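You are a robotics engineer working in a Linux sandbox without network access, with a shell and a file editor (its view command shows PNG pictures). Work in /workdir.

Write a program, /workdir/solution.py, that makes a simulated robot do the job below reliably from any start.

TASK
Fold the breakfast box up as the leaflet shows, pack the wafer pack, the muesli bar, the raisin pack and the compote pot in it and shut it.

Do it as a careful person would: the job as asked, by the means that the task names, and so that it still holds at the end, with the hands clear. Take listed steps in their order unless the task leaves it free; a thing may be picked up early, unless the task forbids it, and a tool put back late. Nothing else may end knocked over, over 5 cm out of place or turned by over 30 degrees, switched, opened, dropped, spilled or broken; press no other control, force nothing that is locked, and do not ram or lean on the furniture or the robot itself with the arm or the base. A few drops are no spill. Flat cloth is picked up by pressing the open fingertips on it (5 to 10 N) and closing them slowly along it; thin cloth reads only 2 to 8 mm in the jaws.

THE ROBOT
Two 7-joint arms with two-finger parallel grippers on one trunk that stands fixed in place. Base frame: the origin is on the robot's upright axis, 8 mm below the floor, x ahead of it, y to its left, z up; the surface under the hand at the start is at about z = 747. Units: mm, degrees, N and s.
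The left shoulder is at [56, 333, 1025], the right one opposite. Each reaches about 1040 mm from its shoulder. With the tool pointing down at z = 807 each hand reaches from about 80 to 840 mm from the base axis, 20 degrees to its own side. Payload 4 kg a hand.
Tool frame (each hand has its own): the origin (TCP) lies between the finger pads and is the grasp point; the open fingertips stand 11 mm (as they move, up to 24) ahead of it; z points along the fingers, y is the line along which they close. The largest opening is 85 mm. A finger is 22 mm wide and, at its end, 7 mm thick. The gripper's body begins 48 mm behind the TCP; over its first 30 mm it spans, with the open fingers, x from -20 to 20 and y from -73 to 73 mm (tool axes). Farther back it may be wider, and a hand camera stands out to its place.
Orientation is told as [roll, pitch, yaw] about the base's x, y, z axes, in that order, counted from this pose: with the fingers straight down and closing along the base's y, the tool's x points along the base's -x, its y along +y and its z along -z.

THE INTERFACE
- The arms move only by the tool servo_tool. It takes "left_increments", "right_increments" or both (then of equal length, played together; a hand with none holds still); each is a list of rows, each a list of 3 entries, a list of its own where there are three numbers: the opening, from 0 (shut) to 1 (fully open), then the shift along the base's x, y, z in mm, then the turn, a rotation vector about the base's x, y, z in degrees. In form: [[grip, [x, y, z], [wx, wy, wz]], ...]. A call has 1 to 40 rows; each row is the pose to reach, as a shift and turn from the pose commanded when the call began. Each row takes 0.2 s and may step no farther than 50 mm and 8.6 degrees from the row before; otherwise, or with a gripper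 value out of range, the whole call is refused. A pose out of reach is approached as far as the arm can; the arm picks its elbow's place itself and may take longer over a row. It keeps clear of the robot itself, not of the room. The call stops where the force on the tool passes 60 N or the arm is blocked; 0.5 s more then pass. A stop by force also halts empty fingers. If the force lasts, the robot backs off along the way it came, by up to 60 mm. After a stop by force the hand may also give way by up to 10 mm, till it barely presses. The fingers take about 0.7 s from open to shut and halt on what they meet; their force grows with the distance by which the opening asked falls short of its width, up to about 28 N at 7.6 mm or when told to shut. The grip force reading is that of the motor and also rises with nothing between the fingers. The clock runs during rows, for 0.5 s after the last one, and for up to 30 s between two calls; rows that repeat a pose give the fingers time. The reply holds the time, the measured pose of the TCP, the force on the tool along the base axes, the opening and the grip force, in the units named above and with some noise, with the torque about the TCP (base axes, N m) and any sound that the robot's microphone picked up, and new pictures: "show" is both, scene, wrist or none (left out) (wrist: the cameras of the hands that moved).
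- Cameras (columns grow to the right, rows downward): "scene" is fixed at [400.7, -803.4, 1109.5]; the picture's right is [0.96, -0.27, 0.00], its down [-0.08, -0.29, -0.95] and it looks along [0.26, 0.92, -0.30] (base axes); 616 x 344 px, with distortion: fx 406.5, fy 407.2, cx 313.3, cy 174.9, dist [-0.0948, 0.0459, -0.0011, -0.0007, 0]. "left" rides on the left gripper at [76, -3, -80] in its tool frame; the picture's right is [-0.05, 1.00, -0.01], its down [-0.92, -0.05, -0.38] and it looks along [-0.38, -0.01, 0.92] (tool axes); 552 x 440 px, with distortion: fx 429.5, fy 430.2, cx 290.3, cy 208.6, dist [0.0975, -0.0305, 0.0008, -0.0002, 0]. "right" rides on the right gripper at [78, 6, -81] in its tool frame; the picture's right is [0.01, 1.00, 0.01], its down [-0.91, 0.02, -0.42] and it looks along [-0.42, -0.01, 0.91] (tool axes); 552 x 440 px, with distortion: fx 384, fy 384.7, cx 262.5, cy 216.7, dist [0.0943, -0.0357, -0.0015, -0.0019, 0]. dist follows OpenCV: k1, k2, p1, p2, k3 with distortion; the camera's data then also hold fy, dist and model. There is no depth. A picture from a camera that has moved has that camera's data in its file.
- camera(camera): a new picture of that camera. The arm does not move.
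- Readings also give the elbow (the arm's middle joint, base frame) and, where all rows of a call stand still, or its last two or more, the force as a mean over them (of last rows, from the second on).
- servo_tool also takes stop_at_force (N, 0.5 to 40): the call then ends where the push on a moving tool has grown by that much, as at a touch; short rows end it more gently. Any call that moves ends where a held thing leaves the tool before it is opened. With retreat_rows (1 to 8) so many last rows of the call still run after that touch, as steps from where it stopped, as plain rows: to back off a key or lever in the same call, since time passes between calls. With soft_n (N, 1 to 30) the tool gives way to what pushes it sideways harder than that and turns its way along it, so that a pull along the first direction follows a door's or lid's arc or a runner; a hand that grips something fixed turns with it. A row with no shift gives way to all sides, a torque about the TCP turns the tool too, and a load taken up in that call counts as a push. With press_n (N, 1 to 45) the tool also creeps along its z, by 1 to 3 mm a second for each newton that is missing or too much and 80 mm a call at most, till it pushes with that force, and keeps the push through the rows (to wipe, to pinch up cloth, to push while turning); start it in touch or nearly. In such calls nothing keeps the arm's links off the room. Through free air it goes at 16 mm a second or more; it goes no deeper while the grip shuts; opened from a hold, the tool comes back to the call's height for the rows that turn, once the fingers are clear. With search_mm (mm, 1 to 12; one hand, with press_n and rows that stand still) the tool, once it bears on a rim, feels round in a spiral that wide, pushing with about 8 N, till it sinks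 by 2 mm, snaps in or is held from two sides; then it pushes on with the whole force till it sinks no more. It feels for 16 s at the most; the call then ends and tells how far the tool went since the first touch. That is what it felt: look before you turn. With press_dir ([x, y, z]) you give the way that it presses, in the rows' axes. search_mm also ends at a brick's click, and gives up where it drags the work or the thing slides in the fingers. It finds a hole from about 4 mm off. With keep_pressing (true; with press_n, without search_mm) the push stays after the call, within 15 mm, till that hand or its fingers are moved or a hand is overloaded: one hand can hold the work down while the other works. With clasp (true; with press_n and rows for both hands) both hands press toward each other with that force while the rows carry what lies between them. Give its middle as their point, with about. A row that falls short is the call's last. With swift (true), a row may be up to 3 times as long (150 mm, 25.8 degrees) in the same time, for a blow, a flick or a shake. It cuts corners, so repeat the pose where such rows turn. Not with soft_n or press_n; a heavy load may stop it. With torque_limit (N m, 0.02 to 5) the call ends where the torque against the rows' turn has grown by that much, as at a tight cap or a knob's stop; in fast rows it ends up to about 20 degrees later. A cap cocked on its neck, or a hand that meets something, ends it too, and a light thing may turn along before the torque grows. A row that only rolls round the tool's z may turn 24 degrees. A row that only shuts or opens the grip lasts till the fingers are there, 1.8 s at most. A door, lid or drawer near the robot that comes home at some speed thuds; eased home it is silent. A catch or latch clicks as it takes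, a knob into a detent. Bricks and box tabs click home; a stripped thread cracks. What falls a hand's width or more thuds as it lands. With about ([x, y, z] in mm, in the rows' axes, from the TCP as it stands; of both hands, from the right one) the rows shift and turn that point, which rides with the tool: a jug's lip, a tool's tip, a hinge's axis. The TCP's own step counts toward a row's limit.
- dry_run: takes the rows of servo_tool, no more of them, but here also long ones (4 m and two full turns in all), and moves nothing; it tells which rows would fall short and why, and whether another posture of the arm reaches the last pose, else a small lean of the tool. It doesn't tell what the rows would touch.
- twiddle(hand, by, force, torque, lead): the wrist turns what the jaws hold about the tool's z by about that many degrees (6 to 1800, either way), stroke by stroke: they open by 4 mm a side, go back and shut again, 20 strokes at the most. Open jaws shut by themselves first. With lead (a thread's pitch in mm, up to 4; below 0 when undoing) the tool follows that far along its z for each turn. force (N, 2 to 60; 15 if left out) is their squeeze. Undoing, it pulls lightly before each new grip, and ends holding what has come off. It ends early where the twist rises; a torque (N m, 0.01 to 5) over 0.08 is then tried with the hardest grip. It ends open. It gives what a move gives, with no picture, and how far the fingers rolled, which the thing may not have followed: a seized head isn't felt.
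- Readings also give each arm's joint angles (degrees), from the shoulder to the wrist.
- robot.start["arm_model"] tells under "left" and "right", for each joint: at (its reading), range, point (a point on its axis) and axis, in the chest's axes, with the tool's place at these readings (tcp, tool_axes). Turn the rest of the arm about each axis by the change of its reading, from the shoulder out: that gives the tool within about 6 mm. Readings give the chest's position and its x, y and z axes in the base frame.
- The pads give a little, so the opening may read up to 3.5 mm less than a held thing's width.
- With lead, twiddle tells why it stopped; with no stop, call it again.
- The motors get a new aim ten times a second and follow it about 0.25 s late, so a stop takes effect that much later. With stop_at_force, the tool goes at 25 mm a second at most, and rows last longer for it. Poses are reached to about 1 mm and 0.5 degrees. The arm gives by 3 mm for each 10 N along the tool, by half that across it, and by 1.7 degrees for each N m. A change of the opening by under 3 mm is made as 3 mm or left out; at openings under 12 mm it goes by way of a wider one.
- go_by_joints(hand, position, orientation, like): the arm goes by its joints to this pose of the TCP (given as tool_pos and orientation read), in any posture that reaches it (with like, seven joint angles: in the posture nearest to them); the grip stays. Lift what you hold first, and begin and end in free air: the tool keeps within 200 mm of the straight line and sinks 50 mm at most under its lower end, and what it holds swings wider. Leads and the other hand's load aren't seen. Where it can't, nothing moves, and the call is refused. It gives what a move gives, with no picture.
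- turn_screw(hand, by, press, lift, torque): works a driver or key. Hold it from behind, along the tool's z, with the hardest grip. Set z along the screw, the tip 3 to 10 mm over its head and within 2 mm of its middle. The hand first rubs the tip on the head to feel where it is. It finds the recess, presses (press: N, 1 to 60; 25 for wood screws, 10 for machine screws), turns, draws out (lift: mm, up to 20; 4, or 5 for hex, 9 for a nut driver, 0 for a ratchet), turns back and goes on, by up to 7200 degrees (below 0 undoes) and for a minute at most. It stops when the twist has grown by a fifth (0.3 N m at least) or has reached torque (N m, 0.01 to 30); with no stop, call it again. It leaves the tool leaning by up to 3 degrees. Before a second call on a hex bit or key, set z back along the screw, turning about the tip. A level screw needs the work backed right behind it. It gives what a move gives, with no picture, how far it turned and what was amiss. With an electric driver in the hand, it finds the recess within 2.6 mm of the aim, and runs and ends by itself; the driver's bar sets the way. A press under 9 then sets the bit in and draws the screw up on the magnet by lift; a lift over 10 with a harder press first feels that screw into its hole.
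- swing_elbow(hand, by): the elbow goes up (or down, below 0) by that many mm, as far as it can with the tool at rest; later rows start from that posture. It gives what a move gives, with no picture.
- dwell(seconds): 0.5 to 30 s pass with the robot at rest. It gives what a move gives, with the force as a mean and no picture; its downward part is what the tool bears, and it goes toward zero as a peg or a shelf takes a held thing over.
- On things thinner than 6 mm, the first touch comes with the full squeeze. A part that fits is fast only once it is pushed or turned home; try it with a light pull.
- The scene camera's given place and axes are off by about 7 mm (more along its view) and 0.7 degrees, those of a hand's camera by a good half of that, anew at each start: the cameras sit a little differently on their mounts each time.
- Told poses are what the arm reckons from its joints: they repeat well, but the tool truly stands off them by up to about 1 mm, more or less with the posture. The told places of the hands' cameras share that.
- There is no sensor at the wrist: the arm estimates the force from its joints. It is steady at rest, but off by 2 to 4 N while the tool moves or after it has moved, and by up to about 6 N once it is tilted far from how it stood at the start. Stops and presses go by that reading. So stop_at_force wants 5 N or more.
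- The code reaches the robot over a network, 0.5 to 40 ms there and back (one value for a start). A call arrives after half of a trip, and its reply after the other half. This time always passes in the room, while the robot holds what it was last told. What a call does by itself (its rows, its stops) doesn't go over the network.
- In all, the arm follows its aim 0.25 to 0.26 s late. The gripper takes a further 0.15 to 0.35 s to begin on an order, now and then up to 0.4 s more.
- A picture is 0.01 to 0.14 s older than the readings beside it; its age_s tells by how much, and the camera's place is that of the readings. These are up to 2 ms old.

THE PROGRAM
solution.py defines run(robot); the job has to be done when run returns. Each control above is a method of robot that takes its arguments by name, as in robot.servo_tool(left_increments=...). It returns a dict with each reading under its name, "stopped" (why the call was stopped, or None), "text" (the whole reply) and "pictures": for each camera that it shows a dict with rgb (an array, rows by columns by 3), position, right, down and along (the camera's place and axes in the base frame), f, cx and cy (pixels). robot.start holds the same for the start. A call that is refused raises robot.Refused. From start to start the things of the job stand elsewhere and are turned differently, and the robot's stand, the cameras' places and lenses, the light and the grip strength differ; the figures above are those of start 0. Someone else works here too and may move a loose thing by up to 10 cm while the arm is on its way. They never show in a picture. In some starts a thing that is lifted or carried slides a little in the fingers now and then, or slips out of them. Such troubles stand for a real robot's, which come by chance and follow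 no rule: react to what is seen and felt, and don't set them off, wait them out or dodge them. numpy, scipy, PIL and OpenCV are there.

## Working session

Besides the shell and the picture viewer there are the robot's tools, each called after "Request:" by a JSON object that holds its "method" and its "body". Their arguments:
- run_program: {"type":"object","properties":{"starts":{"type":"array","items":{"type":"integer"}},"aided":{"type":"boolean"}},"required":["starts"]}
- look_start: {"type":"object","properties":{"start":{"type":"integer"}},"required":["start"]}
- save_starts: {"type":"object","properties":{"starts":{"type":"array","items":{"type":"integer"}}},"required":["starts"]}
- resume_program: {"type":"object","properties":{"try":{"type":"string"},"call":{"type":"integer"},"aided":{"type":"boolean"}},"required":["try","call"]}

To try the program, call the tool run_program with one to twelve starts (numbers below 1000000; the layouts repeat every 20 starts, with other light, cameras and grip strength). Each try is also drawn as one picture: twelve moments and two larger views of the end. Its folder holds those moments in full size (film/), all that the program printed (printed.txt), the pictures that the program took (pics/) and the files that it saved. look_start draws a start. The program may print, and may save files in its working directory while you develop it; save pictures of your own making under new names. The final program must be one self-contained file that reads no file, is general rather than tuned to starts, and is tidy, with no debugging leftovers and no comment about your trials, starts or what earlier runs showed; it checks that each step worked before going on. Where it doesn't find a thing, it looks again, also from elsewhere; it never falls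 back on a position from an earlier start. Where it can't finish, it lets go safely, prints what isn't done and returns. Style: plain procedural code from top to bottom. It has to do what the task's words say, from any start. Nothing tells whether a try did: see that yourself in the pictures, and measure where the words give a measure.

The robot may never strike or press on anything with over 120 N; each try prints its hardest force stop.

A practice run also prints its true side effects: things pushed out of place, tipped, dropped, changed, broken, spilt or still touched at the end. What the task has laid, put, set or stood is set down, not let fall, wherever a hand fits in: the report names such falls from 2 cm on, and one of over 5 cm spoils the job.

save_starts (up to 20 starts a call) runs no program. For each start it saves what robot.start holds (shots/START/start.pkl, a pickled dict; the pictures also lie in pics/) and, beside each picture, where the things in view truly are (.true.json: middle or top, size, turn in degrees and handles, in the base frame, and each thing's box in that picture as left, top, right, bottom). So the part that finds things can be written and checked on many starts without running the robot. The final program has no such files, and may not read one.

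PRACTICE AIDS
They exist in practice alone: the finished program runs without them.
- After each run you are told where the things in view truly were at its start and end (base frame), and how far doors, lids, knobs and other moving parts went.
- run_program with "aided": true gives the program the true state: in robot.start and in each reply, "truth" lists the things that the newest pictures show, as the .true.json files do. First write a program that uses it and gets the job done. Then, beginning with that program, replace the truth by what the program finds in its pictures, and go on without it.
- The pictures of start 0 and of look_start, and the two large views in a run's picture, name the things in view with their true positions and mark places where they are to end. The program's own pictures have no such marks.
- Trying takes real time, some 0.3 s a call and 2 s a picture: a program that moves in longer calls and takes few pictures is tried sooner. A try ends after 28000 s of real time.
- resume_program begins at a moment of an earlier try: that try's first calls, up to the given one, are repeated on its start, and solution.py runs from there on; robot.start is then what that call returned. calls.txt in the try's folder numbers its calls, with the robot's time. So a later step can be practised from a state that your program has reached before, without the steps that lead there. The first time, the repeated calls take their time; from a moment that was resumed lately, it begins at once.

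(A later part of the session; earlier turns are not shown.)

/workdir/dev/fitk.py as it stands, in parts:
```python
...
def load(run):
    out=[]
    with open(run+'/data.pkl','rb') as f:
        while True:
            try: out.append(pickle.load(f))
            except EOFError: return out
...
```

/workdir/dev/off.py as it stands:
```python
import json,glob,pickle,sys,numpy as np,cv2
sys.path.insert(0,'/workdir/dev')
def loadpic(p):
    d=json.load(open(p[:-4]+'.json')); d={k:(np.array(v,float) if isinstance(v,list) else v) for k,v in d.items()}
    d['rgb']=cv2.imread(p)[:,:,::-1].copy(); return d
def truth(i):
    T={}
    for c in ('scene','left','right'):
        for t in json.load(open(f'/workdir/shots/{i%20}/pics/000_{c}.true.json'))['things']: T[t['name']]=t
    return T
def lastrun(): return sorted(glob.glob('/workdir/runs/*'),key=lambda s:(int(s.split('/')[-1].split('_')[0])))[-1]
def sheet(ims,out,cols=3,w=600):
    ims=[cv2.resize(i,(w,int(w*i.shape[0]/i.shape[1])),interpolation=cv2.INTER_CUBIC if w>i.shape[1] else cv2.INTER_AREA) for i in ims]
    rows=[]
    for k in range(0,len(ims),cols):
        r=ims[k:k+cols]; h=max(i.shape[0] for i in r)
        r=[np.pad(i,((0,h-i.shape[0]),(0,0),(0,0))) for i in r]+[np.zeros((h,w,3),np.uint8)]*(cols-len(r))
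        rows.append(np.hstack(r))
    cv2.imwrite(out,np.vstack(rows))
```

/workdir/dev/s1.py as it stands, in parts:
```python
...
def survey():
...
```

Request:
{"method": "run_program", "body": {"starts": [0,1,2,3,4,5,6,7,8,9], "aided": true}}

```text
start 0: the program ran to its end; ended at 75 s after 36 calls; force stops 0; side effects: none; picture: runs/037_start0/film.png
truly, at the start (base frame, mm): breakfast box middle [575.0, 158.0, 749.0], turned 160.0 degrees; wafer pack middle [576.0, 552.0, 759.0], turned 95.0 degrees; breakfast box inside top [575.0, 156.0, 750.0], turned 160.0 degrees; muesli bar middle [598.0, -304.0, 756.0], turned -143.0 degrees; raisin pack middle [443.0, 451.0, 757.0], turned -25.0 degrees; compote pot middle [802.0, -235.0, 760.0], turned 172.0 degrees; breakfast box lid middle [499.0, -50.0, 749.0], turned to 0.0 degrees (shut 90.0, open 0.0); breakfast box right lid wing middle [392.0, -15.0, 749.0], turned to 0.0 degrees (shut 90.0, open 0.0); breakfast box lid flap middle [464.0, -147.0, 749.0], turned to 0.0 degrees (shut 90.0, open 0.0); breakfast box back wall middle [536.0, 51.0, 749.0], turned to -0.0 degrees (shut 90.0, open 0.0); breakfast box left lid wing middle [604.0, -92.0, 749.0], turned to 0.0 degrees (shut 90.0, open 0.0); breakfast box right back ear middle [421.0, 94.0, 749.0], turned to 0.0 degrees (shut 90.0, open 0.0); breakfast box left back ear middle [652.0, 10.0, 749.0], turned to 0.0 degrees (shut 90.0, open 0.0); breakfast box right side middle [459.0, 200.0, 749.0], turned to 0.0 degrees (shut 90.0, open 0.0); breakfast box left side middle [691.0, 115.0, 749.0], turned to 0.0 degrees (shut 90.0, open 0.0); breakfast box front wall middle [614.0, 264.0, 749.0], turned to -0.0 degrees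 (shut 90.0, open 0.0)
truly, at the end (base frame, mm): breakfast box middle [575.0, 158.0, 749.0], turned 160.0 degrees; wafer pack middle [576.0, 552.0, 759.0], turned 95.0 degrees; breakfast box inside top [575.0, 156.0, 751.0], turned 160.0 degrees; muesli bar middle [598.0, -304.0, 756.0], turned -143.0 degrees; raisin pack middle [443.0, 451.0, 757.0], turned -25.0 degrees; compote pot middle [802.0, -235.0, 760.0], turned 172.0 degrees; breakfast box left lid wing middle [604.0, -92.0, 749.0], turned to 0.0 degrees (shut 90.0, open 0.0); breakfast box left back ear middle [652.0, 10.0, 749.0], turned to 0.0 degrees (shut 90.0, open 0.0); breakfast box right front ear middle [498.0, 306.0, 749.0], turned to 0.0 degrees (shut 90.0, open 0.0); breakfast box inner wall middle [635.0, 320.0, 749.0], turned to -0.0 degrees (shut 90.0, open 0.0); breakfast box leaflet middle [910.0, 75.0, 880.0], turned -87.0 degrees; breakfast box wall top middle [625.0, 292.0, 749.0], turned to -0.0 degrees (shut 90.0, open 0.0); breakfast box lid flap middle [464.0, -147.0, 749.0], turned to 0.0 degrees (shut 90.0, open 0.0); breakfast box front wall middle [614.0, 264.0, 749.0], turned to 0.0 degrees (shut 90.0, open 0.0); breakfast box lid middle [499.0, -50.0, 749.0], turned to -0.0 degrees (shut 90.0, open 0.0); breakfast box right side middle [460.0, 200.0, 749.0], turned to 0.0 degrees (shut 90.0, open 0.0)
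truly, parts that move: breakfast box lid turns from 90 (shut) to 0 (open) degrees: 0 at the start, 0 to 0 on the way, -0 at the end; breakfast box right lid wing turns from 90 (shut) to 0 (open) degrees: 0 at the start, 0 to 0 on the way, 0 at the end; breakfast box lid flap turns from 90 (shut) to 0 (open) degrees: 0 at the start, 0 to 0 on the way, 0 at the end; breakfast box back wall turns from 90 (shut) to 0 (open) degrees: -0 at the start, -0 to -0 on the way, -0 at the end; breakfast box left lid wing turns from 90 (shut) to 0 (open) degrees: 0 at the start, 0 to 0 on the way, 0 at the end; breakfast box right back ear turns from 90 (shut) to 0 (open) degrees: 0 at the start, 0 to 0 on the way, 0 at the end; breakfast box left back ear turns from 90 (shut) to 0 (open) degrees: 0 at the start, 0 to 0 on the way, 0 at the end; breakfast box right side turns from 90 (shut) to 0 (open) degrees: 0 at the start, 0 to 0 on the way, 0 at the end

start 1: the program ran to its end; ended at 67 s after 36 calls; force stops 0; side effects: none; picture: runs/037_start1/film.png
truly, at the start (base frame, mm): breakfast box middle [554.0, 64.0, 745.0], turned 177.0 degrees; wafer pack middle [447.0, 438.0, 755.0], turned 170.0 degrees; breakfast box inside top [554.0, 62.0, 746.0], turned 177.0 degrees; muesli bar middle [472.0, 310.0, 753.0], turned 39.0 degrees; raisin pack middle [430.0, -298.0, 753.0], turned 115.0 degrees; compote pot middle [550.0, -362.0, 755.0], turned -54.0 degrees; breakfast box lid middle [544.0, -157.0, 745.0], turned to 0.0 degrees (shut 90.0, open 0.0); breakfast box lid flap middle [540.0, -260.0, 745.0], turned to 0.0 degrees (shut 90.0, open 0.0); breakfast box right lid wing middle [432.0, -156.0, 745.0], turned to 0.0 degrees (shut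 90.0, open 0.0); breakfast box left lid wing middle [657.0, -165.0, 745.0], turned to 0.0 degrees (shut 90.0, open 0.0); breakfast box back wall middle [549.0, -49.0, 745.0], turned to -0.0 degrees (shut 90.0, open 0.0); breakfast box right back ear middle [426.0, -43.0, 745.0], turned to 0.0 degrees (shut 90.0, open 0.0); breakfast box inner wall middle [562.0, 236.0, 745.0], turned to -0.0 degrees (shut 90.0, open 0.0); breakfast box right front ear middle [436.0, 182.0, 745.0], turned to -0.0 degrees (shut 90.0, open 0.0); breakfast box wall top middle [560.0, 207.0, 745.0], turned to -0.0 degrees (shut 90.0, open 0.0); breakfast box front wall middle [559.0, 177.0, 745.0], turned to -0.0 degrees (shut 90.0, open 0.0)
truly, at the end (base frame, mm): breakfast box middle [554.0, 64.0, 745.0], turned 177.0 degrees; wafer pack middle [447.0, 438.0, 755.0], turned 170.0 degrees; breakfast box inside top [554.0, 62.0, 746.0], turned 177.0 degrees; muesli bar middle [472.0, 310.0, 753.0], turned 39.0 degrees; raisin pack middle [430.0, -298.0, 753.0], turned 115.0 degrees; compote pot middle [550.0, -362.0, 755.0], turned -54.0 degrees; breakfast box lid flap middle [540.0, -260.0, 745.0], turned to 0.0 degrees (shut 90.0, open 0.0); short divider middle [581.0, -534.0, 769.0], turned -3.0 degrees; breakfast box lid middle [544.0, -157.0, 745.0], turned to -0.0 degrees (shut 90.0, open 0.0); breakfast box left lid wing middle [657.0, -165.0, 745.0], turned to 0.0 degrees (shut 90.0, open 0.0); long divider middle [579.0, -577.0, 769.0], turned -3.0 degrees; breakfast box right lid wing middle [432.0, -155.0, 745.0], turned to 0.0 degrees (shut 90.0, open 0.0); short divider middle [577.0, -620.0, 769.0], turned -3.0 degrees; divider holder middle [577.0, -620.0, 752.0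], turned -93.0 degrees; breakfast box back wall middle [549.0, -49.0, 745.0], turned to 0.0 degrees (shut 90.0, open 0.0); breakfast box left back ear middle [672.0, -54.0, 745.0], turned to 0.0 degrees (shut 90.0, open 0.0)
truly, parts that move: breakfast box lid turns from 90 (shut) to 0 (open) degrees: 0 at the start, 0 to 0 on the way, -0 at the end; breakfast box lid flap turns from 90 (shut) to 0 (open) degrees: 0 at the start, 0 to 0 on the way, 0 at the end; breakfast box right lid wing turns from 90 (shut) to 0 (open) degrees: 0 at the start, 0 to 0 on the way, 0 at the end; breakfast box left lid wing turns from 90 (shut) to 0 (open) degrees: 0 at the start, 0 to 0 on the way, 0 at the end; breakfast box back wall turns from 90 (shut) to 0 (open) degrees: -0 at the start, -0 to -0 on the way, 0 at the end; breakfast box right back ear turns from 90 (shut) to 0 (open) degrees: 0 at the start, 0 to 0 on the way, 0 at the end; breakfast box inner wall turns from 90 (shut) to 0 (open) degrees: -0 at the start, -0 to -0 on the way, -0 at the end; breakfast box right front ear turns from 90 (shut) to 0 (open) degrees: -0 at the start, -0 to -0 on the way, 0 at the end

start 2: the program ran to its end; ended at 67 s after 36 calls; force stops 0; side effects: none; picture: runs/037_start2/film.png
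truly, at the start (base frame, mm): breakfast box middle [620.0, -56.0, 733.0], turned 1.0 degrees; wafer pack middle [460.0, 357.0, 743.0], turned 81.0 degrees; breakfast box inside top [620.0, -55.0, 735.0], turned 1.0 degrees; muesli bar middle [647.0, 379.0, 742.0], turned -144.0 degrees; raisin pack middle [463.0, -277.0, 741.0], turned 13.0 degrees; compote pot middle [804.0, -280.0, 743.0], turned -136.0 degrees; breakfast box left lid wing middle [502.0, 165.0, 733.0], turned to 0.0 degrees (shut 90.0, open 0.0); breakfast box lid middle [615.0, 165.0, 733.0], turned to 0.0 degrees (shut 90.0, open 0.0); breakfast box left back ear middle [495.0, 53.0, 733.0], turned to 0.0 degrees (shut 90.0, open 0.0); breakfast box lid flap middle [613.0, 268.0, 733.0], turned to 0.0 degrees (shut 90.0, open 0.0); breakfast box back wall middle [618.0, 57.0, 733.0], turned to -0.0 degrees (shut 90.0, open 0.0); breakfast box left front ear middle [500.0, -172.0, 733.0], turned to -0.0 degrees (shut 90.0, open 0.0); breakfast box inner wall middle [624.0, -229.0, 733.0], turned to -0.0 degrees (shut 90.0, open 0.0); breakfast box wall top middle [624.0, -200.0, 733.0], turned to -0.0 degrees (shut 90.0, open 0.0); breakfast box right lid wing middle [728.0, 171.0, 733.0], turned to 0.0 degrees (shut 90.0, open 0.0); breakfast box front wall middle [623.0, -170.0, 733.0], turned to -0.0 degrees (shut 90.0, open 0.0)
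truly, at the end (base frame, mm): breakfast box middle [621.0, -57.0, 734.0], turned 1.0 degrees; wafer pack middle [460.0, 357.0, 743.0], turned 81.0 degrees; breakfast box inside top [620.0, -55.0, 735.0], turned 1.0 degrees; muesli bar middle [647.0, 379.0, 742.0], turned -144.0 degrees; raisin pack middle [463.0, -277.0, 741.0], turned 13.0 degrees; compote pot middle [804.0, -280.0, 743.0], turned -136.0 degrees; breakfast box right front ear middle [746.0, -166.0, 734.0], turned to 0.0 degrees (shut 90.0, open 0.0); breakfast box inner wall middle [625.0, -229.0, 734.0], turned to -0.0 degrees (shut 90.0, open 0.0); breakfast box wall top middle [624.0, -200.0, 734.0], turned to -0.0 degrees (shut 90.0, open 0.0); breakfast box front wall middle [623.0, -170.0, 734.0], turned to 0.0 degrees (shut 90.0, open 0.0); breakfast box right side middle [744.0, -54.0, 734.0], turned to 0.0 degrees (shut 90.0, open 0.0); breakfast box left front ear middle [500.0, -172.0, 734.0], turned to 0.0 degrees (shut 90.0, open 0.0); breakfast box right back ear middle [741.0, 59.0, 734.0], turned to 0.0 degrees (shut 90.0, open 0.0); breakfast box lid flap middle [613.0, 268.0, 733.0], turned to 0.0 degrees (shut 90.0, open 0.0); breakfast box left side middle [497.0, -60.0, 734.0], turned to 0.0 degrees (shut 90.0, open 0.0); breakfast box back wall middle [618.0, 57.0, 734.0], turned to 0.0 degrees (shut 90.0, open 0.0)
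truly, parts that move: breakfast box left lid wing turns from 90 (shut) to 0 (open) degrees: 0 at the start, 0 to 0 on the way, 0 at the end; breakfast box lid turns from 90 (shut) to 0 (open) degrees: 0 at the start, 0 to 0 on the way, -0 at the end; breakfast box left back ear turns from 90 (shut) to 0 (open) degrees: 0 at the start, 0 to 0 on the way, 0 at the end; breakfast box lid flap turns from 90 (shut) to 0 (open) degrees: 0 at the start, 0 to 0 on the way, 0 at the end; breakfast box back wall turns from 90 (shut) to 0 (open) degrees: -0 at the start, -0 to -0 on the way, 0 at the end; breakfast box left front ear turns from 90 (shut) to 0 (open) degrees: -0 at the start, -0 to -0 on the way, 0 at the end; breakfast box inner wall turns from 90 (shut) to 0 (open) degrees: -0 at the start, -0 to -0 on the way, -0 at the end; breakfast box wall top turns from 90 (shut) to 0 (open) degrees: -0 at the start, -0 to -0 on the way, -0 at the end

start 3: the program ran to its end; ended at 68 s after 36 calls; force stops 0; side effects: none; picture: runs/037_start3/film.png
truly, at the start (base frame, mm): breakfast box middle [610.0, 12.0, 738.0], turned 175.0 degrees; wafer pack middle [527.0, 334.0, 747.0], turned 56.0 degrees; breakfast box inside top [610.0, 10.0, 739.0], turned 175.0 degrees; muesli bar middle [707.0, 378.0, 746.0], turned -127.0 degrees; raisin pack middle [609.0, -487.0, 746.0], turned 120.0 degrees; compote pot middle [736.0, -391.0, 749.0], turned 65.0 degrees; breakfast box right front ear middle [498.0, 135.0, 738.0], turned to -0.0 degrees (shut 90.0, open 0.0); breakfast box inner wall middle [626.0, 183.0, 738.0], turned to -0.0 degrees (shut 90.0, open 0.0); breakfast box wall top middle [623.0, 154.0, 738.0], turned to -0.0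 degrees (shut 90.0, open 0.0); breakfast box front wall middle [621.0, 124.0, 738.0], turned to -0.0 degrees (shut 90.0, open 0.0); breakfast box right lid wing middle [477.0, -201.0, 738.0], turned to 0.0 degrees (shut 90.0, open 0.0); breakfast box lid middle [589.0, -209.0, 738.0], turned to 0.0 degrees (shut 90.0, open 0.0); breakfast box right back ear middle [477.0, -89.0, 738.0], turned to 0.0 degrees (shut 90.0, open 0.0); breakfast box right side middle [487.0, 23.0, 738.0], turned to 0.0 degrees (shut 90.0, open 0.0); breakfast box back wall middle [599.0, -101.0, 738.0], turned to -0.0 degrees (shut 90.0, open 0.0); breakfast box lid flap middle [579.0, -312.0, 738.0], turned to 0.0 degrees (shut 90.0, open 0.0)
truly, at the end (base frame, mm): breakfast box middle [610.0, 12.0, 738.0], turned 175.0 degrees; wafer pack middle [527.0, 334.0, 747.0], turned 56.0 degrees; breakfast box inside top [610.0, 10.0, 739.0], turned 175.0 degrees; muesli bar middle [707.0, 378.0, 746.0], turned -127.0 degrees; raisin pack middle [609.0, -487.0, 746.0], turned 120.0 degrees; compote pot middle [736.0, -391.0, 749.0], turned 65.0 degrees; breakfast box left lid wing middle [701.0, -223.0, 738.0], turned to 0.0 degrees (shut 90.0, open 0.0); breakfast box lid flap middle [579.0, -312.0, 738.0], turned to -0.0 degrees (shut 90.0, open 0.0); breakfast box lid middle [589.0, -209.0, 738.0], turned to 0.0 degrees (shut 90.0, open 0.0); breakfast box left back ear middle [722.0, -112.0, 738.0], turned to 0.0 degrees (shut 90.0, open 0.0); short divider middle [578.0, -655.0, 760.0], turned -3.0 degrees; breakfast box back wall middle [599.0, -101.0, 738.0], turned to -0.0 degrees (shut 90.0, open 0.0); breakfast box right lid wing middle [477.0, -201.0, 738.0], turned to 0.0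 degrees (shut 90.0, open 0.0); breakfast box leaflet middle [911.0, -68.0, 869.0], turned -107.0 degrees; long divider middle [575.0, -694.0, 760.0], turned -3.0 degrees; short divider middle [573.0, -733.0, 760.0], turned -3.0 degrees
truly, parts that move: breakfast box right front ear turns from 90 (shut) to 0 (open) degrees: -0 at the start, -0 to -0 on the way, 0 at the end; breakfast box inner wall turns from 90 (shut) to 0 (open) degrees: -0 at the start, -0 to -0 on the way, -0 at the end; breakfast box wall top turns from 90 (shut) to 0 (open) degrees: -0 at the start, -0 to -0 on the way, -0 at the end; breakfast box front wall turns from 90 (shut) to 0 (open) degrees: -0 at the start, -0 to -0 on the way, 0 at the end; breakfast box right lid wing turns from 90 (shut) to 0 (open) degrees: 0 at the start, 0 to 0 on the way, 0 at the end; breakfast box lid turns from 90 (shut) to 0 (open) degrees: 0 at the start, 0 to 0 on the way, 0 at the end; breakfast box right back ear turns from 90 (shut) to 0 (open) degrees: 0 at the start, 0 to 0 on the way, 0 at the end; breakfast box right side turns from 90 (shut) to 0 (open) degrees: 0 at the start, 0 to 0 on the way, 0 at the end

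start 4: the program ran to its end; ended at 65 s after 36 calls; force stops 0; side effects: none; picture: runs/037_start4/film.png
truly, at the start (base frame, mm): breakfast box middle [564.0, 110.0, 734.0], turned -173.0 degrees; wafer pack middle [786.0, 323.0, 743.0], turned 166.0 degrees; breakfast box inside top [564.0, 109.0, 735.0], turned -173.0 degrees; muesli bar middle [497.0, 424.0, 742.0], turned 99.0 degrees; raisin pack middle [747.0, -250.0, 743.0], turned 143.0 degrees; compote pot middle [473.0, -277.0, 744.0], turned 95.0 degrees; breakfast box right lid wing middle [480.0, -127.0, 734.0], turned to 0.0 degrees (shut 90.0, open 0.0); breakfast box wall top middle [546.0, 252.0, 734.0], turned to -0.0 degrees (shut 90.0, open 0.0); breakfast box front wall middle [550.0, 223.0, 734.0], turned to -0.0 degrees (shut 90.0, open 0.0); breakfast box right front ear middle [428.0, 207.0, 734.0], turned to -0.0 degrees (shut 90.0, open 0.0); breakfast box inner wall middle [542.0, 281.0, 734.0], turned to -0.0 degrees (shut 90.0, open 0.0); breakfast box lid middle [591.0, -109.0, 734.0], turned to 0.0 degrees (shut 90.0, open 0.0); breakfast box lid flap middle [604.0, -212.0, 734.0], turned to 0.0 degrees (shut 90.0, open 0.0); breakfast box right side middle [442.0, 95.0, 734.0], turned to 0.0 degrees (shut 90.0, open 0.0); breakfast box right back ear middle [456.0, -17.0, 734.0], turned to 0.0 degrees (shut 90.0, open 0.0); breakfast box back wall middle [578.0, -2.0, 734.0], turned to -0.0 degrees (shut 90.0, open 0.0)
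truly, at the end (base frame, mm): breakfast box middle [564.0, 111.0, 734.0], turned -173.0 degrees; wafer pack middle [786.0, 323.0, 743.0], turned 166.0 degrees; breakfast box inside top [564.0, 109.0, 736.0], turned -173.0 degrees; muesli bar middle [497.0, 424.0, 742.0], turned 99.0 degrees; raisin pack middle [747.0, -250.0, 743.0], turned 143.0 degrees; compote pot middle [473.0, -277.0, 744.0], turned 95.0 degrees; breakfast box lid flap middle [605.0, -212.0, 734.0], turned to 0.0 degrees (shut 90.0, open 0.0); breakfast box right lid wing middle [480.0, -126.0, 734.0], turned to 0.0 degrees (shut 90.0, open 0.0); breakfast box lid middle [592.0, -109.0, 734.0], turned to -0.0 degrees (shut 90.0, open 0.0); breakfast box right back ear middle [456.0, -16.0, 734.0], turned to 0.0 degrees (shut 90.0, open 0.0); breakfast box left lid wing middle [704.0, -98.0, 734.0], turned to 0.0 degrees (shut 90.0, open 0.0); breakfast box inner wall middle [543.0, 282.0, 734.0], turned to -0.0 degrees (shut 90.0, open 0.0); breakfast box wall top middle [546.0, 253.0, 734.0], turned to -0.0 degrees (shut 90.0, open 0.0); breakfast box back wall middle [578.0, -2.0, 734.0], turned to 0.0 degrees (shut 90.0, open 0.0); breakfast box front wall middle [550.0, 223.0, 734.0], turned to 0.0 degrees (shut 90.0, open 0.0); breakfast box left front ear middle [672.0, 238.0, 734.0], turned to 0.0 degrees (shut 90.0, open 0.0)
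truly, parts that move: breakfast box right lid wing turns from 90 (shut) to 0 (open) degrees: 0 at the start, 0 to 0 on the way, 0 at the end; breakfast box wall top turns from 90 (shut) to 0 (open) degrees: -0 at the start, -0 to -0 on the way, -0 at the end; breakfast box front wall turns from 90 (shut) to 0 (open) degrees: -0 at the start, -0 to -0 on the way, 0 at the end; breakfast box right front ear turns from 90 (shut) to 0 (open) degrees: -0 at the start, -0 to -0 on the way, 0 at the end; breakfast box inner wall turns from 90 (shut) to 0 (open) degrees: -0 at the start, -0 to -0 on the way, -0 at the end; breakfast box lid turns from 90 (shut) to 0 (open) degrees: 0 at the start, 0 to 0 on the way, -0 at the end; breakfast box lid flap turns from 90 (shut) to 0 (open) degrees: 0 at the start, 0 to 0 on the way, 0 at the end; breakfast box right side turns from 90 (shut) to 0 (open) degrees: 0 at the start, 0 to 0 on the way, 0 at the end

start 5: the program ran to its end; ended at 66 s after 36 calls; force stops 0; side effects: none; picture: runs/037_start5/film.png
truly, at the start (base frame, mm): breakfast box middle [601.0, 32.0, 744.0], turned 159.0 degrees; wafer pack middle [579.0, 322.0, 753.0], turned 95.0 degrees; breakfast box inside top [600.0, 31.0, 745.0], turned 159.0 degrees; muesli bar middle [743.0, 436.0, 751.0], turned 122.0 degrees; raisin pack middle [696.0, -392.0, 752.0], turned -64.0 degrees; compote pot middle [743.0, -196.0, 755.0], turned 85.0 degrees; breakfast box lid flap middle [485.0, -271.0, 744.0], turned to 0.0 degrees (shut 90.0, open 0.0); breakfast box lid middle [522.0, -174.0, 744.0], turned to 0.0 degrees (shut 90.0, open 0.0); breakfast box right lid wing middle [415.0, -137.0, 744.0], turned to 0.0 degrees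 (shut 90.0, open 0.0); breakfast box left lid wing middle [626.0, -218.0, 744.0], turned to 0.0 degrees (shut 90.0, open 0.0); breakfast box back wall middle [560.0, -73.0, 744.0], turned to -0.0 degrees (shut 90.0, open 0.0); breakfast box right front ear middle [526.0, 181.0, 744.0], turned to -0.0 degrees (shut 90.0, open 0.0); breakfast box right back ear middle [446.0, -29.0, 744.0], turned to 0.0 degrees (shut 90.0, open 0.0); breakfast box left back ear middle [675.0, -117.0, 744.0], turned to 0.0 degrees (shut 90.0, open 0.0); breakfast box right side middle [486.0, 76.0, 744.0], turned to 0.0 degrees (shut 90.0, open 0.0); breakfast box wall top middle [652.0, 166.0, 744.0], turned to -0.0 degrees (shut 90.0, open 0.0)
truly, at the end (base frame, mm): breakfast box middle [601.0, 32.0, 744.0], turned 159.0 degrees; wafer pack middle [579.0, 322.0, 753.0], turned 95.0 degrees; breakfast box inside top [600.0, 31.0, 745.0], turned 159.0 degrees; muesli bar middle [743.0, 436.0, 751.0], turned 122.0 degrees; raisin pack middle [696.0, -392.0, 752.0], turned -64.0 degrees; compote pot middle [743.0, -196.0, 755.0], turned 85.0 degrees; breakfast box left back ear middle [676.0, -117.0, 744.0], turned to 0.0 degrees (shut 90.0, open 0.0); breakfast box left lid wing middle [626.0, -218.0, 744.0], turned to 0.0 degrees (shut 90.0, open 0.0); breakfast box left side middle [716.0, -12.0, 744.0], turned to 0.0 degrees (shut 90.0, open 0.0); breakfast box back wall middle [560.0, -73.0, 744.0], turned to -0.0 degrees (shut 90.0, open 0.0); breakfast box lid middle [522.0, -174.0, 744.0], turned to 0.0 degrees (shut 90.0, open 0.0); breakfast box leaflet middle [979.0, -13.0, 875.0], turned -83.0 degrees; breakfast box lid flap middle [485.0, -271.0, 744.0], turned to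 0.0 degrees (shut 90.0, open 0.0); breakfast box left front ear middle [756.0, 93.0, 744.0], turned to 0.0 degrees (shut 90.0, open 0.0); breakfast box right lid wing middle [415.0, -137.0, 744.0], turned to 0.0 degrees (shut 90.0, open 0.0); breakfast box right front ear middle [526.0, 181.0, 744.0], turned to 0.0 degrees (shut 90.0, open 0.0)
truly, parts that move: breakfast box lid flap turns from 90 (shut) to 0 (open) degrees: 0 at the start, 0 to 0 on the way, 0 at the end; breakfast box lid turns from 90 (shut) to 0 (open) degrees: 0 at the start, 0 to 0 on the way, 0 at the end; breakfast box right lid wing turns from 90 (shut) to 0 (open) degrees: 0 at the start, 0 to 0 on the way, 0 at the end; breakfast box left lid wing turns from 90 (shut) to 0 (open) degrees: 0 at the start, 0 to 0 on the way, 0 at the end; breakfast box back wall turns from 90 (shut) to 0 (open) degrees: -0 at the start, -0 to -0 on the way, -0 at the end; breakfast box right front ear turns from 90 (shut) to 0 (open) degrees: -0 at the start, -0 to -0 on the way, 0 at the end; breakfast box right back ear turns from 90 (shut) to 0 (open) degrees: 0 at the start, 0 to 0 on the way, 0 at the end; breakfast box left back ear turns from 90 (shut) to 0 (open) degrees: 0 at the start, 0 to 0 on the way, 0 at the end

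start 6: the program ran to its end; ended at 68 s after 36 calls; force stops 0; side effects: none; picture: runs/037_start6/film.png
truly, at the start (base frame, mm): breakfast box middle [523.0, -23.0, 733.0], turned -166.0 degrees; wafer pack middle [486.0, 345.0, 743.0], turned 139.0 degrees; breakfast box inside top [523.0, -25.0, 735.0], turned -166.0 degrees; muesli bar middle [717.0, 319.0, 740.0], turned -93.0 degrees; raisin pack middle [751.0, -417.0, 742.0], turned -19.0 degrees; compote pot middle [536.0, -438.0, 744.0], turned -125.0 degrees; breakfast box inner wall middle [482.0, 145.0, 733.0], turned to -0.0 degrees (shut 90.0, open 0.0); breakfast box wall top middle [489.0, 116.0, 733.0], turned to -0.0 degrees (shut 90.0, open 0.0); breakfast box front wall middle [496.0, 87.0, 733.0], turned to -0.0 degrees (shut 90.0, open 0.0); breakfast box left front ear middle [616.0, 115.0, 733.0], turned to -0.0 degrees (shut 90.0, open 0.0); breakfast box right lid wing middle [466.0, -268.0, 733.0], turned to 0.0 degrees (shut 90.0, open 0.0); breakfast box lid middle [575.0, -238.0, 733.0], turned to 0.0 degrees (shut 90.0, open 0.0); breakfast box right back ear middle [430.0, -162.0, 733.0], turned to 0.0 degrees (shut 90.0, open 0.0); breakfast box back wall middle [550.0, -133.0, 733.0], turned to -0.0 degrees (shut 90.0, open 0.0); breakfast box right front ear middle [377.0, 57.0, 733.0], turned to -0.0 degrees (shut 90.0, open 0.0); breakfast box lid flap middle [599.0, -339.0, 733.0], turned to 0.0 degrees (shut 90.0, open 0.0)
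truly, at the end (base frame, mm): breakfast box middle [523.0, -23.0, 733.0], turned -166.0 degrees; wafer pack middle [486.0, 345.0, 743.0], turned 139.0 degrees; breakfast box inside top [523.0, -25.0, 735.0], turned -166.0 degrees; muesli bar middle [717.0, 319.0, 740.0], turned -93.0 degrees; raisin pack middle [751.0, -417.0, 742.0], turned -19.0 degrees; compote pot middle [536.0, -438.0, 744.0], turned -125.0 degrees; breakfast box lid flap middle [599.0, -339.0, 733.0], turned to 0.0 degrees (shut 90.0, open 0.0); breakfast box lid middle [575.0, -238.0, 733.0], turned to -0.0 degrees (shut 90.0, open 0.0); breakfast box right lid wing middle [466.0, -268.0, 733.0], turned to 0.0 degrees (shut 90.0, open 0.0); breakfast box left lid wing middle [685.0, -215.0, 733.0], turned to 0.0 degrees (shut 90.0, open 0.0); short divider middle [481.0, -655.0, 755.0], turned -4.0 degrees; long divider middle [478.0, -694.0, 755.0], turned -4.0 degrees; breakfast box back wall middle [550.0, -133.0, 733.0], turned to -0.0 degrees (shut 90.0, open 0.0); divider holder middle [475.0, -733.0, 739.0], turned -94.0 degrees; breakfast box right back ear middle [430.0, -162.0, 733.0], turned to 0.0 degrees (shut 90.0, open 0.0); breakfast box left back ear middle [669.0, -103.0, 733.0], turned to 0.0 degrees (shut 90.0, open 0.0)
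truly, parts that move: breakfast box inner wall turns from 90 (shut) to 0 (open) degrees: -0 at the start, -0 to -0 on the way, -0 at the end; breakfast box wall top turns from 90 (shut) to 0 (open) degrees: -0 at the start, -0 to -0 on the way, -0 at the end; breakfast box front wall turns from 90 (shut) to 0 (open) degrees: -0 at the start, -0 to -0 on the way, 0 at the end; breakfast box left front ear turns from 90 (shut) to 0 (open) degrees: -0 at the start, -0 to -0 on the way, -0 at the end; breakfast box right lid wing turns from 90 (shut) to 0 (open) degrees: 0 at the start, 0 to 0 on the way, 0 at the end; breakfast box lid turns from 90 (shut) to 0 (open) degrees: 0 at the start, 0 to 0 on the way, -0 at the end; breakfast box right back ear turns from 90 (shut) to 0 (open) degrees: 0 at the start, 0 to 0 on the way, 0 at the end; breakfast box back wall turns from 90 (shut) to 0 (open) degrees: -0 at the start, -0 to -0 on the way, -0 at the end

start 7: the program ran to its end; ended at 69 s after 36 calls; force stops 0; side effects: none; picture: runs/037_start7/film.png
truly, at the start (base frame, mm): breakfast box middle [570.0, 115.0, 740.0], turned 145.0 degrees; wafer pack middle [710.0, 443.0, 749.0], turned 47.0 degrees; breakfast box inside top [569.0, 114.0, 741.0], turned 145.0 degrees; muesli bar middle [528.0, 461.0, 747.0], turned 162.0 degrees; raisin pack middle [525.0, -370.0, 748.0], turned -114.0 degrees; compote pot middle [546.0, -288.0, 751.0], turned 125.0 degrees; breakfast box right side middle [469.0, 186.0, 740.0], turned to 0.0 degrees (shut 90.0, open 0.0); breakfast box lid flap middle [383.0, -150.0, 740.0], turned to 0.0 degrees (shut 90.0, open 0.0); breakfast box lid middle [442.0, -66.0, 740.0], turned to -0.0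 degrees (shut 90.0, open 0.0); breakfast box left lid wing middle [533.0, -133.0, 740.0], turned to 0.0 degrees (shut 90.0, open 0.0); breakfast box right back ear middle [404.0, 94.0, 740.0], turned to 0.0 degrees (shut 90.0, open 0.0); breakfast box right front ear middle [534.0, 278.0, 740.0], turned to -0.0 degrees (shut 90.0, open 0.0); breakfast box right lid wing middle [348.0, -4.0, 740.0], turned to 0.0 degrees (shut 90.0, open 0.0); breakfast box back wall middle [505.0, 23.0, 740.0], turned to -0.0 degrees (shut 90.0, open 0.0); breakfast box left back ear middle [606.0, -47.0, 740.0], turned to 0.0 degrees (shut 90.0, open 0.0); breakfast box front wall middle [635.0, 208.0, 740.0], turned to -0.0 degrees (shut 90.0, open 0.0)
truly, at the end (base frame, mm): breakfast box middle [570.0, 116.0, 740.0], turned 145.0 degrees; wafer pack middle [710.0, 443.0, 749.0], turned 47.0 degrees; breakfast box inside top [569.0, 114.0, 741.0], turned 145.0 degrees; muesli bar middle [528.0, 461.0, 747.0], turned 162.0 degrees; raisin pack middle [525.0, -370.0, 748.0], turned -114.0 degrees; compote pot middle [546.0, -288.0, 751.0], turned 125.0 degrees; breakfast box left lid wing middle [533.0, -133.0, 740.0], turned to 0.0 degrees (shut 90.0, open 0.0); breakfast box left back ear middle [606.0, -47.0, 740.0], turned to 0.0 degrees (shut 90.0, open 0.0); breakfast box lid flap middle [383.0, -150.0, 740.0], turned to 0.0 degrees (shut 90.0, open 0.0); breakfast box lid middle [443.0, -65.0, 740.0], turned to -0.0 degrees (shut 90.0, open 0.0); breakfast box right front ear middle [534.0, 278.0, 740.0], turned to 0.0 degrees (shut 90.0, open 0.0); breakfast box back wall middle [505.0, 23.0, 740.0], turned to 0.0 degrees (shut 90.0, open 0.0); breakfast box left side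 middle [671.0, 45.0, 740.0], turned to 0.0 degrees (shut 90.0, open 0.0); short divider middle [576.0, -649.0, 761.0], turned -3.0 degrees; breakfast box inner wall middle [669.0, 257.0, 740.0], turned to -0.0 degrees (shut 90.0, open 0.0); breakfast box right side middle [469.0, 186.0, 740.0], turned to 0.0 degrees (shut 90.0, open 0.0)
truly, parts that move: breakfast box right side turns from 90 (shut) to 0 (open) degrees: 0 at the start, 0 to 0 on the way, 0 at the end; breakfast box lid flap turns from 90 (shut) to 0 (open) degrees: 0 at the start, 0 to 0 on the way, 0 at the end; breakfast box lid turns from 90 (shut) to 0 (open) degrees: -0 at the start, -0 to -0 on the way, -0 at the end; breakfast box left lid wing turns from 90 (shut) to 0 (open) degrees: 0 at the start, 0 to 0 on the way, 0 at the end; breakfast box right back ear turns from 90 (shut) to 0 (open) degrees: 0 at the start, 0 to 0 on the way, 0 at the end; breakfast box right front ear turns from 90 (shut) to 0 (open) degrees: -0 at the start, -0 to -0 on the way, 0 at the end; breakfast box right lid wing turns from 90 (shut) to 0 (open) degrees: 0 at the start, 0 to 0 on the way, -0 at the end; breakfast box back wall turns from 90 (shut) to 0 (open) degrees: -0 at the start, -0 to -0 on the way, 0 at the end

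start 8: the program ran to its end; ended at 72 s after 36 calls; force stops 0; side effects: none; picture: runs/037_start8/film.png
truly, at the start (base frame, mm): breakfast box middle [460.0, 101.0, 739.0], turned 166.0 degrees; wafer pack middle [468.0, 392.0, 749.0], turned 146.0 degrees; breakfast box inside top [460.0, 99.0, 740.0], turned 166.0 degrees; muesli bar middle [542.0, -393.0, 747.0], turned 86.0 degrees; raisin pack middle [617.0, 295.0, 748.0], turned -25.0 degrees; compote pot middle [368.0, -450.0, 749.0], turned 131.0 degrees; breakfast box front wall middle [487.0, 211.0, 739.0], turned to -0.0 degrees (shut 90.0, open 0.0); breakfast box wall top middle [494.0, 240.0, 739.0], turned to -0.0 degrees (shut 90.0, open 0.0); breakfast box left front ear middle [606.0, 181.0, 739.0], turned to -0.0 degrees (shut 90.0, open 0.0); breakfast box inner wall middle [501.0, 268.0, 739.0], turned to -0.0 degrees (shut 90.0, open 0.0); breakfast box left side middle [580.0, 72.0, 739.0], turned to 0.0 degrees (shut 90.0, open 0.0); breakfast box right front ear middle [367.0, 239.0, 739.0], turned to -0.0 degrees (shut 90.0, open 0.0); breakfast box right side middle [341.0, 130.0, 739.0], turned to 0.0 degrees (shut 90.0, open 0.0); breakfast box back wall middle [434.0, -9.0, 739.0], turned to -0.0 degrees (shut 90.0, open 0.0); breakfast box left back ear middle [553.0, -38.0, 739.0], turned to 0.0 degrees (shut 90.0, open 0.0); breakfast box lid flap middle [383.0, -215.0, 739.0], turned to 0.0 degrees (shut 90.0, open 0.0)
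truly, at the end (base frame, mm): breakfast box middle [460.0, 101.0, 739.0], turned 166.0 degrees; wafer pack middle [468.0, 392.0, 749.0], turned 146.0 degrees; breakfast box inside top [460.0, 99.0, 740.0], turned 166.0 degrees; muesli bar middle [542.0, -393.0, 747.0], turned 86.0 degrees; raisin pack middle [617.0, 295.0, 748.0], turned -25.0 degrees; compote pot middle [368.0, -450.0, 749.0], turned 131.0 degrees; short divider middle [457.0, -635.0, 761.0], turned -2.0 degrees; long divider middle [440.0, -674.0, 761.0], turned -2.0 degrees; breakfast box lid flap middle [383.0, -215.0, 739.0], turned to 0.0 degrees (shut 90.0, open 0.0); short divider middle [453.0, -713.0, 761.0], turned -2.0 degrees; divider holder middle [453.0, -713.0, 745.0], turned -92.0 degrees; long divider middle [437.0, -753.0, 761.0], turned -2.0 degrees; breakfast box left lid wing middle [517.0, -144.0, 739.0], turned to 0.0 degrees (shut 90.0, open 0.0); breakfast box inner wall middle [501.0, 268.0, 739.0], turned to -0.0 degrees (shut 90.0, open 0.0); breakfast box lid middle [408.0, -114.0, 739.0], turned to -0.0 degrees (shut 90.0, open 0.0); breakfast box wall top middle [494.0, 240.0, 739.0], turned to -0.0 degrees (shut 90.0, open 0.0)
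truly, parts that move: breakfast box front wall turns from 90 (shut) to 0 (open) degrees: -0 at the start, -0 to -0 on the way, -0 at the end; breakfast box wall top turns from 90 (shut) to 0 (open) degrees: -0 at the start, -0 to -0 on the way, -0 at the end; breakfast box left front ear turns from 90 (shut) to 0 (open) degrees: -0 at the start, -0 to -0 on the way, -0 at the end; breakfast box inner wall turns from 90 (shut) to 0 (open) degrees: -0 at the start, -0 to -0 on the way, -0 at the end; breakfast box left side turns from 90 (shut) to 0 (open) degrees: 0 at the start, 0 to 0 on the way, -0 at the end; breakfast box right front ear turns from 90 (shut) to 0 (open) degrees: -0 at the start, -0 to -0 on the way, 0 at the end; breakfast box right side turns from 90 (shut) to 0 (open) degrees: 0 at the start, 0 to 0 on the way, 0 at the end; breakfast box back wall turns from 90 (shut) to 0 (open) degrees: -0 at the start, -0 to -0 on the way, 0 at the end

start 9: the program ran to its end; ended at 70 s after 36 calls; force stops 0; side effects: none; picture: runs/037_start9/film.png
truly, at the start (base frame, mm): breakfast box middle [581.0, -32.0, 734.0], turned 171.0 degrees; wafer pack middle [525.0, -425.0, 744.0], turned 8.0 degrees; breakfast box inside top [580.0, -33.0, 735.0], turned 171.0 degrees; muesli bar middle [376.0, 203.0, 741.0], turned 89.0 degrees; raisin pack middle [657.0, 442.0, 743.0], turned 28.0 degrees; compote pot middle [362.0, -101.0, 743.0], turned 54.0 degrees; breakfast box right back ear middle [442.0, -124.0, 734.0], turned to 0.0 degrees (shut 90.0, open 0.0); breakfast box right lid wing middle [436.0, -237.0, 734.0], turned to 0.0 degrees (shut 90.0, open 0.0); breakfast box back wall middle [564.0, -144.0, 734.0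], turned to -0.0 degrees (shut 90.0, open 0.0); breakfast box right side middle [459.0, -13.0, 734.0], turned to 0.0 degrees (shut 90.0, open 0.0); breakfast box right front ear middle [476.0, 98.0, 734.0], turned to -0.0 degrees (shut 90.0, open 0.0); breakfast box inner wall middle [607.0, 139.0, 734.0], turned to -0.0 degrees (shut 90.0, open 0.0); breakfast box lid middle [547.0, -250.0, 734.0], turned to 0.0 degrees (shut 90.0, open 0.0); breakfast box wall top middle [602.0, 110.0, 734.0], turned to -0.0 degrees (shut 90.0, open 0.0); breakfast box front wall middle [598.0, 80.0, 734.0], turned to -0.0 degrees (shut 90.0, open 0.0); breakfast box lid flap middle [532.0, -353.0, 734.0], turned to 0.0 degrees (shut 90.0, open 0.0)
truly, at the end (base frame, mm): breakfast box middle [581.0, -32.0, 734.0], turned 171.0 degrees; wafer pack middle [525.0, -425.0, 744.0], turned 8.0 degrees; breakfast box inside top [581.0, -33.0, 735.0], turned 171.0 degrees; muesli bar middle [376.0, 203.0, 741.0], turned 89.0 degrees; raisin pack middle [657.0, 442.0, 743.0], turned 28.0 degrees; compote pot middle [362.0, -101.0, 743.0], turned 54.0 degrees; breakfast box right back ear middle [442.0, -124.0, 734.0], turned to 0.0 degrees (shut 90.0, open 0.0); breakfast box right side middle [459.0, -13.0, 734.0], turned to 0.0 degrees (shut 90.0, open 0.0); breakfast box back wall middle [564.0, -144.0, 734.0], turned to -0.0 degrees (shut 90.0, open 0.0); breakfast box right lid wing middle [436.0, -237.0, 734.0], turned to 0.0 degrees (shut 90.0, open 0.0); breakfast box lid middle [547.0, -250.0, 734.0], turned to -0.0 degrees (shut 90.0, open 0.0); breakfast box right front ear middle [476.0, 98.0, 734.0], turned to -0.0 degrees (shut 90.0, open 0.0); breakfast box front wall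 middle [598.0, 80.0, 734.0], turned to -0.0 degrees (shut 90.0, open 0.0); breakfast box left back ear middle [685.0, -161.0, 734.0], turned to 0.0 degrees (shut 90.0, open 0.0); breakfast box wall top middle [602.0, 110.0, 734.0], turned to 0.0 degrees (shut 90.0, open 0.0); breakfast box left side middle [703.0, -50.0, 734.0], turned to -0.0 degrees (shut 90.0, open 0.0)
truly, parts that move: breakfast box right back ear turns from 90 (shut) to 0 (open) degrees: 0 at the start, 0 to 0 on the way, 0 at the end; breakfast box right lid wing turns from 90 (shut) to 0 (open) degrees: 0 at the start, 0 to 0 on the way, 0 at the end; breakfast box back wall turns from 90 (shut) to 0 (open) degrees: -0 at the start, -0 to -0 on the way, -0 at the end; breakfast box right side turns from 90 (shut) to 0 (open) degrees: 0 at the start, 0 to 0 on the way, 0 at the end; breakfast box right front ear turns from 90 (shut) to 0 (open) degrees: -0 at the start, -0 to -0 on the way, -0 at the end; breakfast box inner wall turns from 90 (shut) to 0 (open) degrees: -0 at the start, -0 to -0 on the way, 0 at the end; breakfast box lid turns from 90 (shut) to 0 (open) degrees: 0 at the start, 0 to 0 on the way, -0 at the end; breakfast box wall top turns from 90 (shut) to 0 (open) degrees: -0 at the start, -0 to -0 on the way, 0 at the end
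```

```bash
cd /workdir; for r in runs/03[7-9]* runs/04*; do echo $r; cat $(find $r -name log.txt) | cut -c1-110; done
```

```text
runs/037_start0
   !! stopped in row 15 (left hand): the force on the tool changed by as much as was asked; the commanded pose
touch t=42 l[-60.8, 0.2, 2.6] F[0.6, 0.6, 2.6] o0.0 STOP stopped in row 15 (left hand): the force on the tool 
   !! stopped in row 16 (right hand): the force on the tool changed by as much as was asked; the commanded pos
touch t=66 r[-59.7, -0.2, 2.7] F[-0.8, -0.5, 2.6] o0.0 STOP stopped in row 16 (right hand): the force on the t
   !! right hand out of reach, approached as far as the arm can: row 6 (row 6: joint 4 at its end (1 is at the
== survey call 36 t=74.5
runs/037_start1
   !! stopped in row 15 (left hand): the force on the tool changed by as much as was asked; the commanded pose
touch t=37 l[-59.5, -0.1, 2.7] F[-0.6, -0.7, 2.6] o0.0 STOP stopped in row 15 (left hand): the force on the to
   !! stopped in row 14 (right hand): the force on the tool changed by as much as was asked; the commanded pos
touch t=60 r[-60.0, 0.5, 3.8] F[-0.2, 0.2, 0.3] o0.0 STOP stopped in row 14 (right hand): the force on the too
== survey call 36 t=67.3
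runs/037_start2
   !! stopped in row 16 (left hand): the force on the tool changed by as much as was asked; the commanded pose
touch t=37 l[-59.5, -0.1, 2.9] F[-1.1, 1.0, 1.6] o0.0 STOP stopped in row 16 (left hand): the force on the too
   !! stopped in row 15 (right hand): the force on the tool changed by as much as was asked; the commanded pos
touch t=61 r[-60.8, 0.4, 3.0] F[0.2, 0.3, 0.8] o0.0 STOP stopped in row 15 (right hand): the force on the tool
== survey call 36 t=67.4
runs/037_start3
   !! stopped in row 15 (left hand): the force on the tool changed by as much as was asked; the commanded pose
touch t=36 l[-60.3, -0.1, 2.2] F[-1.0, -0.4, 1.0] o0.0 STOP stopped in row 15 (left hand): the force on the to
   !! stopped in row 15 (right hand): the force on the tool changed by as much as was asked; the commanded pos
touch t=58 r[-60.2, 0.2, 2.4] F[-1.3, -0.7, 2.0] o0.0 STOP stopped in row 15 (right hand): the force on the to
== survey call 36 t=67.6
runs/037_start4
   !! stopped in row 15 (left hand): the force on the tool changed by as much as was asked; the commanded pose
touch t=37 l[-59.8, 0.1, 2.3] F[-1.4, -0.8, 1.3] o0.0 STOP stopped in row 15 (left hand): the force on the too
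   !! stopped in row 15 (right hand): the force on the tool changed by as much as was asked; the commanded pos
touch t=58 r[-59.5, -0.2, 2.9] F[-0.4, -1.8, 0.7] o0.0 STOP stopped in row 15 (right hand): the force on the t
== survey call 36 t=65.2
runs/037_start5
   !! stopped in row 15 (left hand): the force on the tool changed by as much as was asked; the commanded pose
touch t=37 l[-59.5, -0.1, 2.3] F[-1.2, 1.6, 0.6] o0.0 STOP stopped in row 15 (left hand): the force on the too
   !! stopped in row 16 (right hand): the force on the tool changed by as much as was asked; the commanded pos
touch t=58 r[-60.3, 0.7, 2.1] F[0.3, -0.1, 2.1] o0.0 STOP stopped in row 16 (right hand): the force on the too
== survey call 36 t=65.9
runs/037_start6
   !! stopped in row 14 (left hand): the force on the tool changed by as much as was asked; the commanded pose
touch t=38 l[-60.2, -0.2, 2.5] F[-0.3, 1.4, 3.5] o0.0 STOP stopped in row 14 (left hand): the force on the too
   !! stopped in row 15 (right hand): the force on the tool changed by as much as was asked; the commanded pos
touch t=61 r[-60.5, -0.2, 2.4] F[-1.5, 0.6, 2.1] o0.0 STOP stopped in row 15 (right hand): the force on the to
== survey call 36 t=67.9
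runs/037_start7
   !! stopped in row 15 (left hand): the force on the tool changed by as much as was asked; the commanded pose
touch t=39 l[-59.9, -0.4, 2.5] F[-1.7, -0.8, 1.5] o0.0 STOP stopped in row 15 (left hand): the force on the to
   !! stopped in row 15 (right hand): the force on the tool changed by as much as was asked; the commanded pos
touch t=63 r[-59.9, 0.1, 2.6] F[0.4, -2.4, 1.8] o0.0 STOP stopped in row 15 (right hand): the force on the too
== survey call 36 t=69.4
runs/037_start8
   !! left hand out of reach, approached as far as the arm can: row 7 (row 7: joint 6 at its end (1 is at the 
   !! stopped in row 15 (left hand): the force on the tool changed by as much as was asked; the commanded pose
touch t=38 l[-59.9, 0.6, 2.6] F[-0.6, -1.0, 1.6] o0.0 STOP stopped in row 15 (left hand): the force on the too
   !! stopped in row 15 (right hand): the force on the tool changed by as much as was asked; the commanded pos
touch t=63 r[-60.2, -0.5, 2.3] F[-0.5, 0.8, 1.9] o0.0 STOP stopped in row 15 (right hand): the force on the to
== survey call 36 t=71.8
runs/037_start9
   !! stopped in row 16 (left hand): the force on the tool changed by as much as was asked; the commanded pose
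touch t=36 l[-60.2, 0.4, 2.5] F[-0.7, -0.2, -0.8] o0.0 STOP stopped in row 16 (left hand): the force on the to
   !! stopped in row 15 (right hand): the force on the tool changed by as much as was asked; the commanded pos
touch t=60 r[-60.0, -0.1, 2.4] F[-0.9, 1.6, 0.8] o0.0 STOP stopped in row 15 (right hand): the force on the to
== survey call 36 t=69.6
runs/04*find: ‘runs/04*’: No such file or directory
```

```bash
cd /workdir && cat >> dev/off.py <<'E'
def survey_data(i):
    d=sorted(glob.glob(f'/workdir/runs/03[78]_start{i}/**/survey.pkl',recursive=True))[-1]
    return pickle.load(open(d,'rb'))
E
python3 - <<'E'
import sys; sys.path.insert(0,'dev')
from off import *
pics,t,s=survey_data(1)
print([(p['hand'][0],p['tag']) for p in pics], pics[0].keys())
sheet([p['rgb'][:,:,::-1] for p in pics]+[survey_data(0)[0][3]['rgb'][:,:,::-1]],'tmp/a.png',5,390)
E
```

```text
[('l', 'a'), ('r', 'a'), ('l', 'b'), ('r', 'b'), ('l', 'c'), ('l', 'c'), ('l', 'c'), ('l', 'wafer pack'), ('l', 'muesli bar'), ('r', 'c'), ('r', 'c'), ('r', 'c'), ('r', 'raisin pack'), ('r', 'compote pot')] dict_keys(['position', 'right', 'down', 'along', 'f', 'cx', 'cy', 'fy', 'dist', 'model', 'age_s', 'rgb', 'hand', 'tool', 'tag', 'opening', 'truth'])
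```

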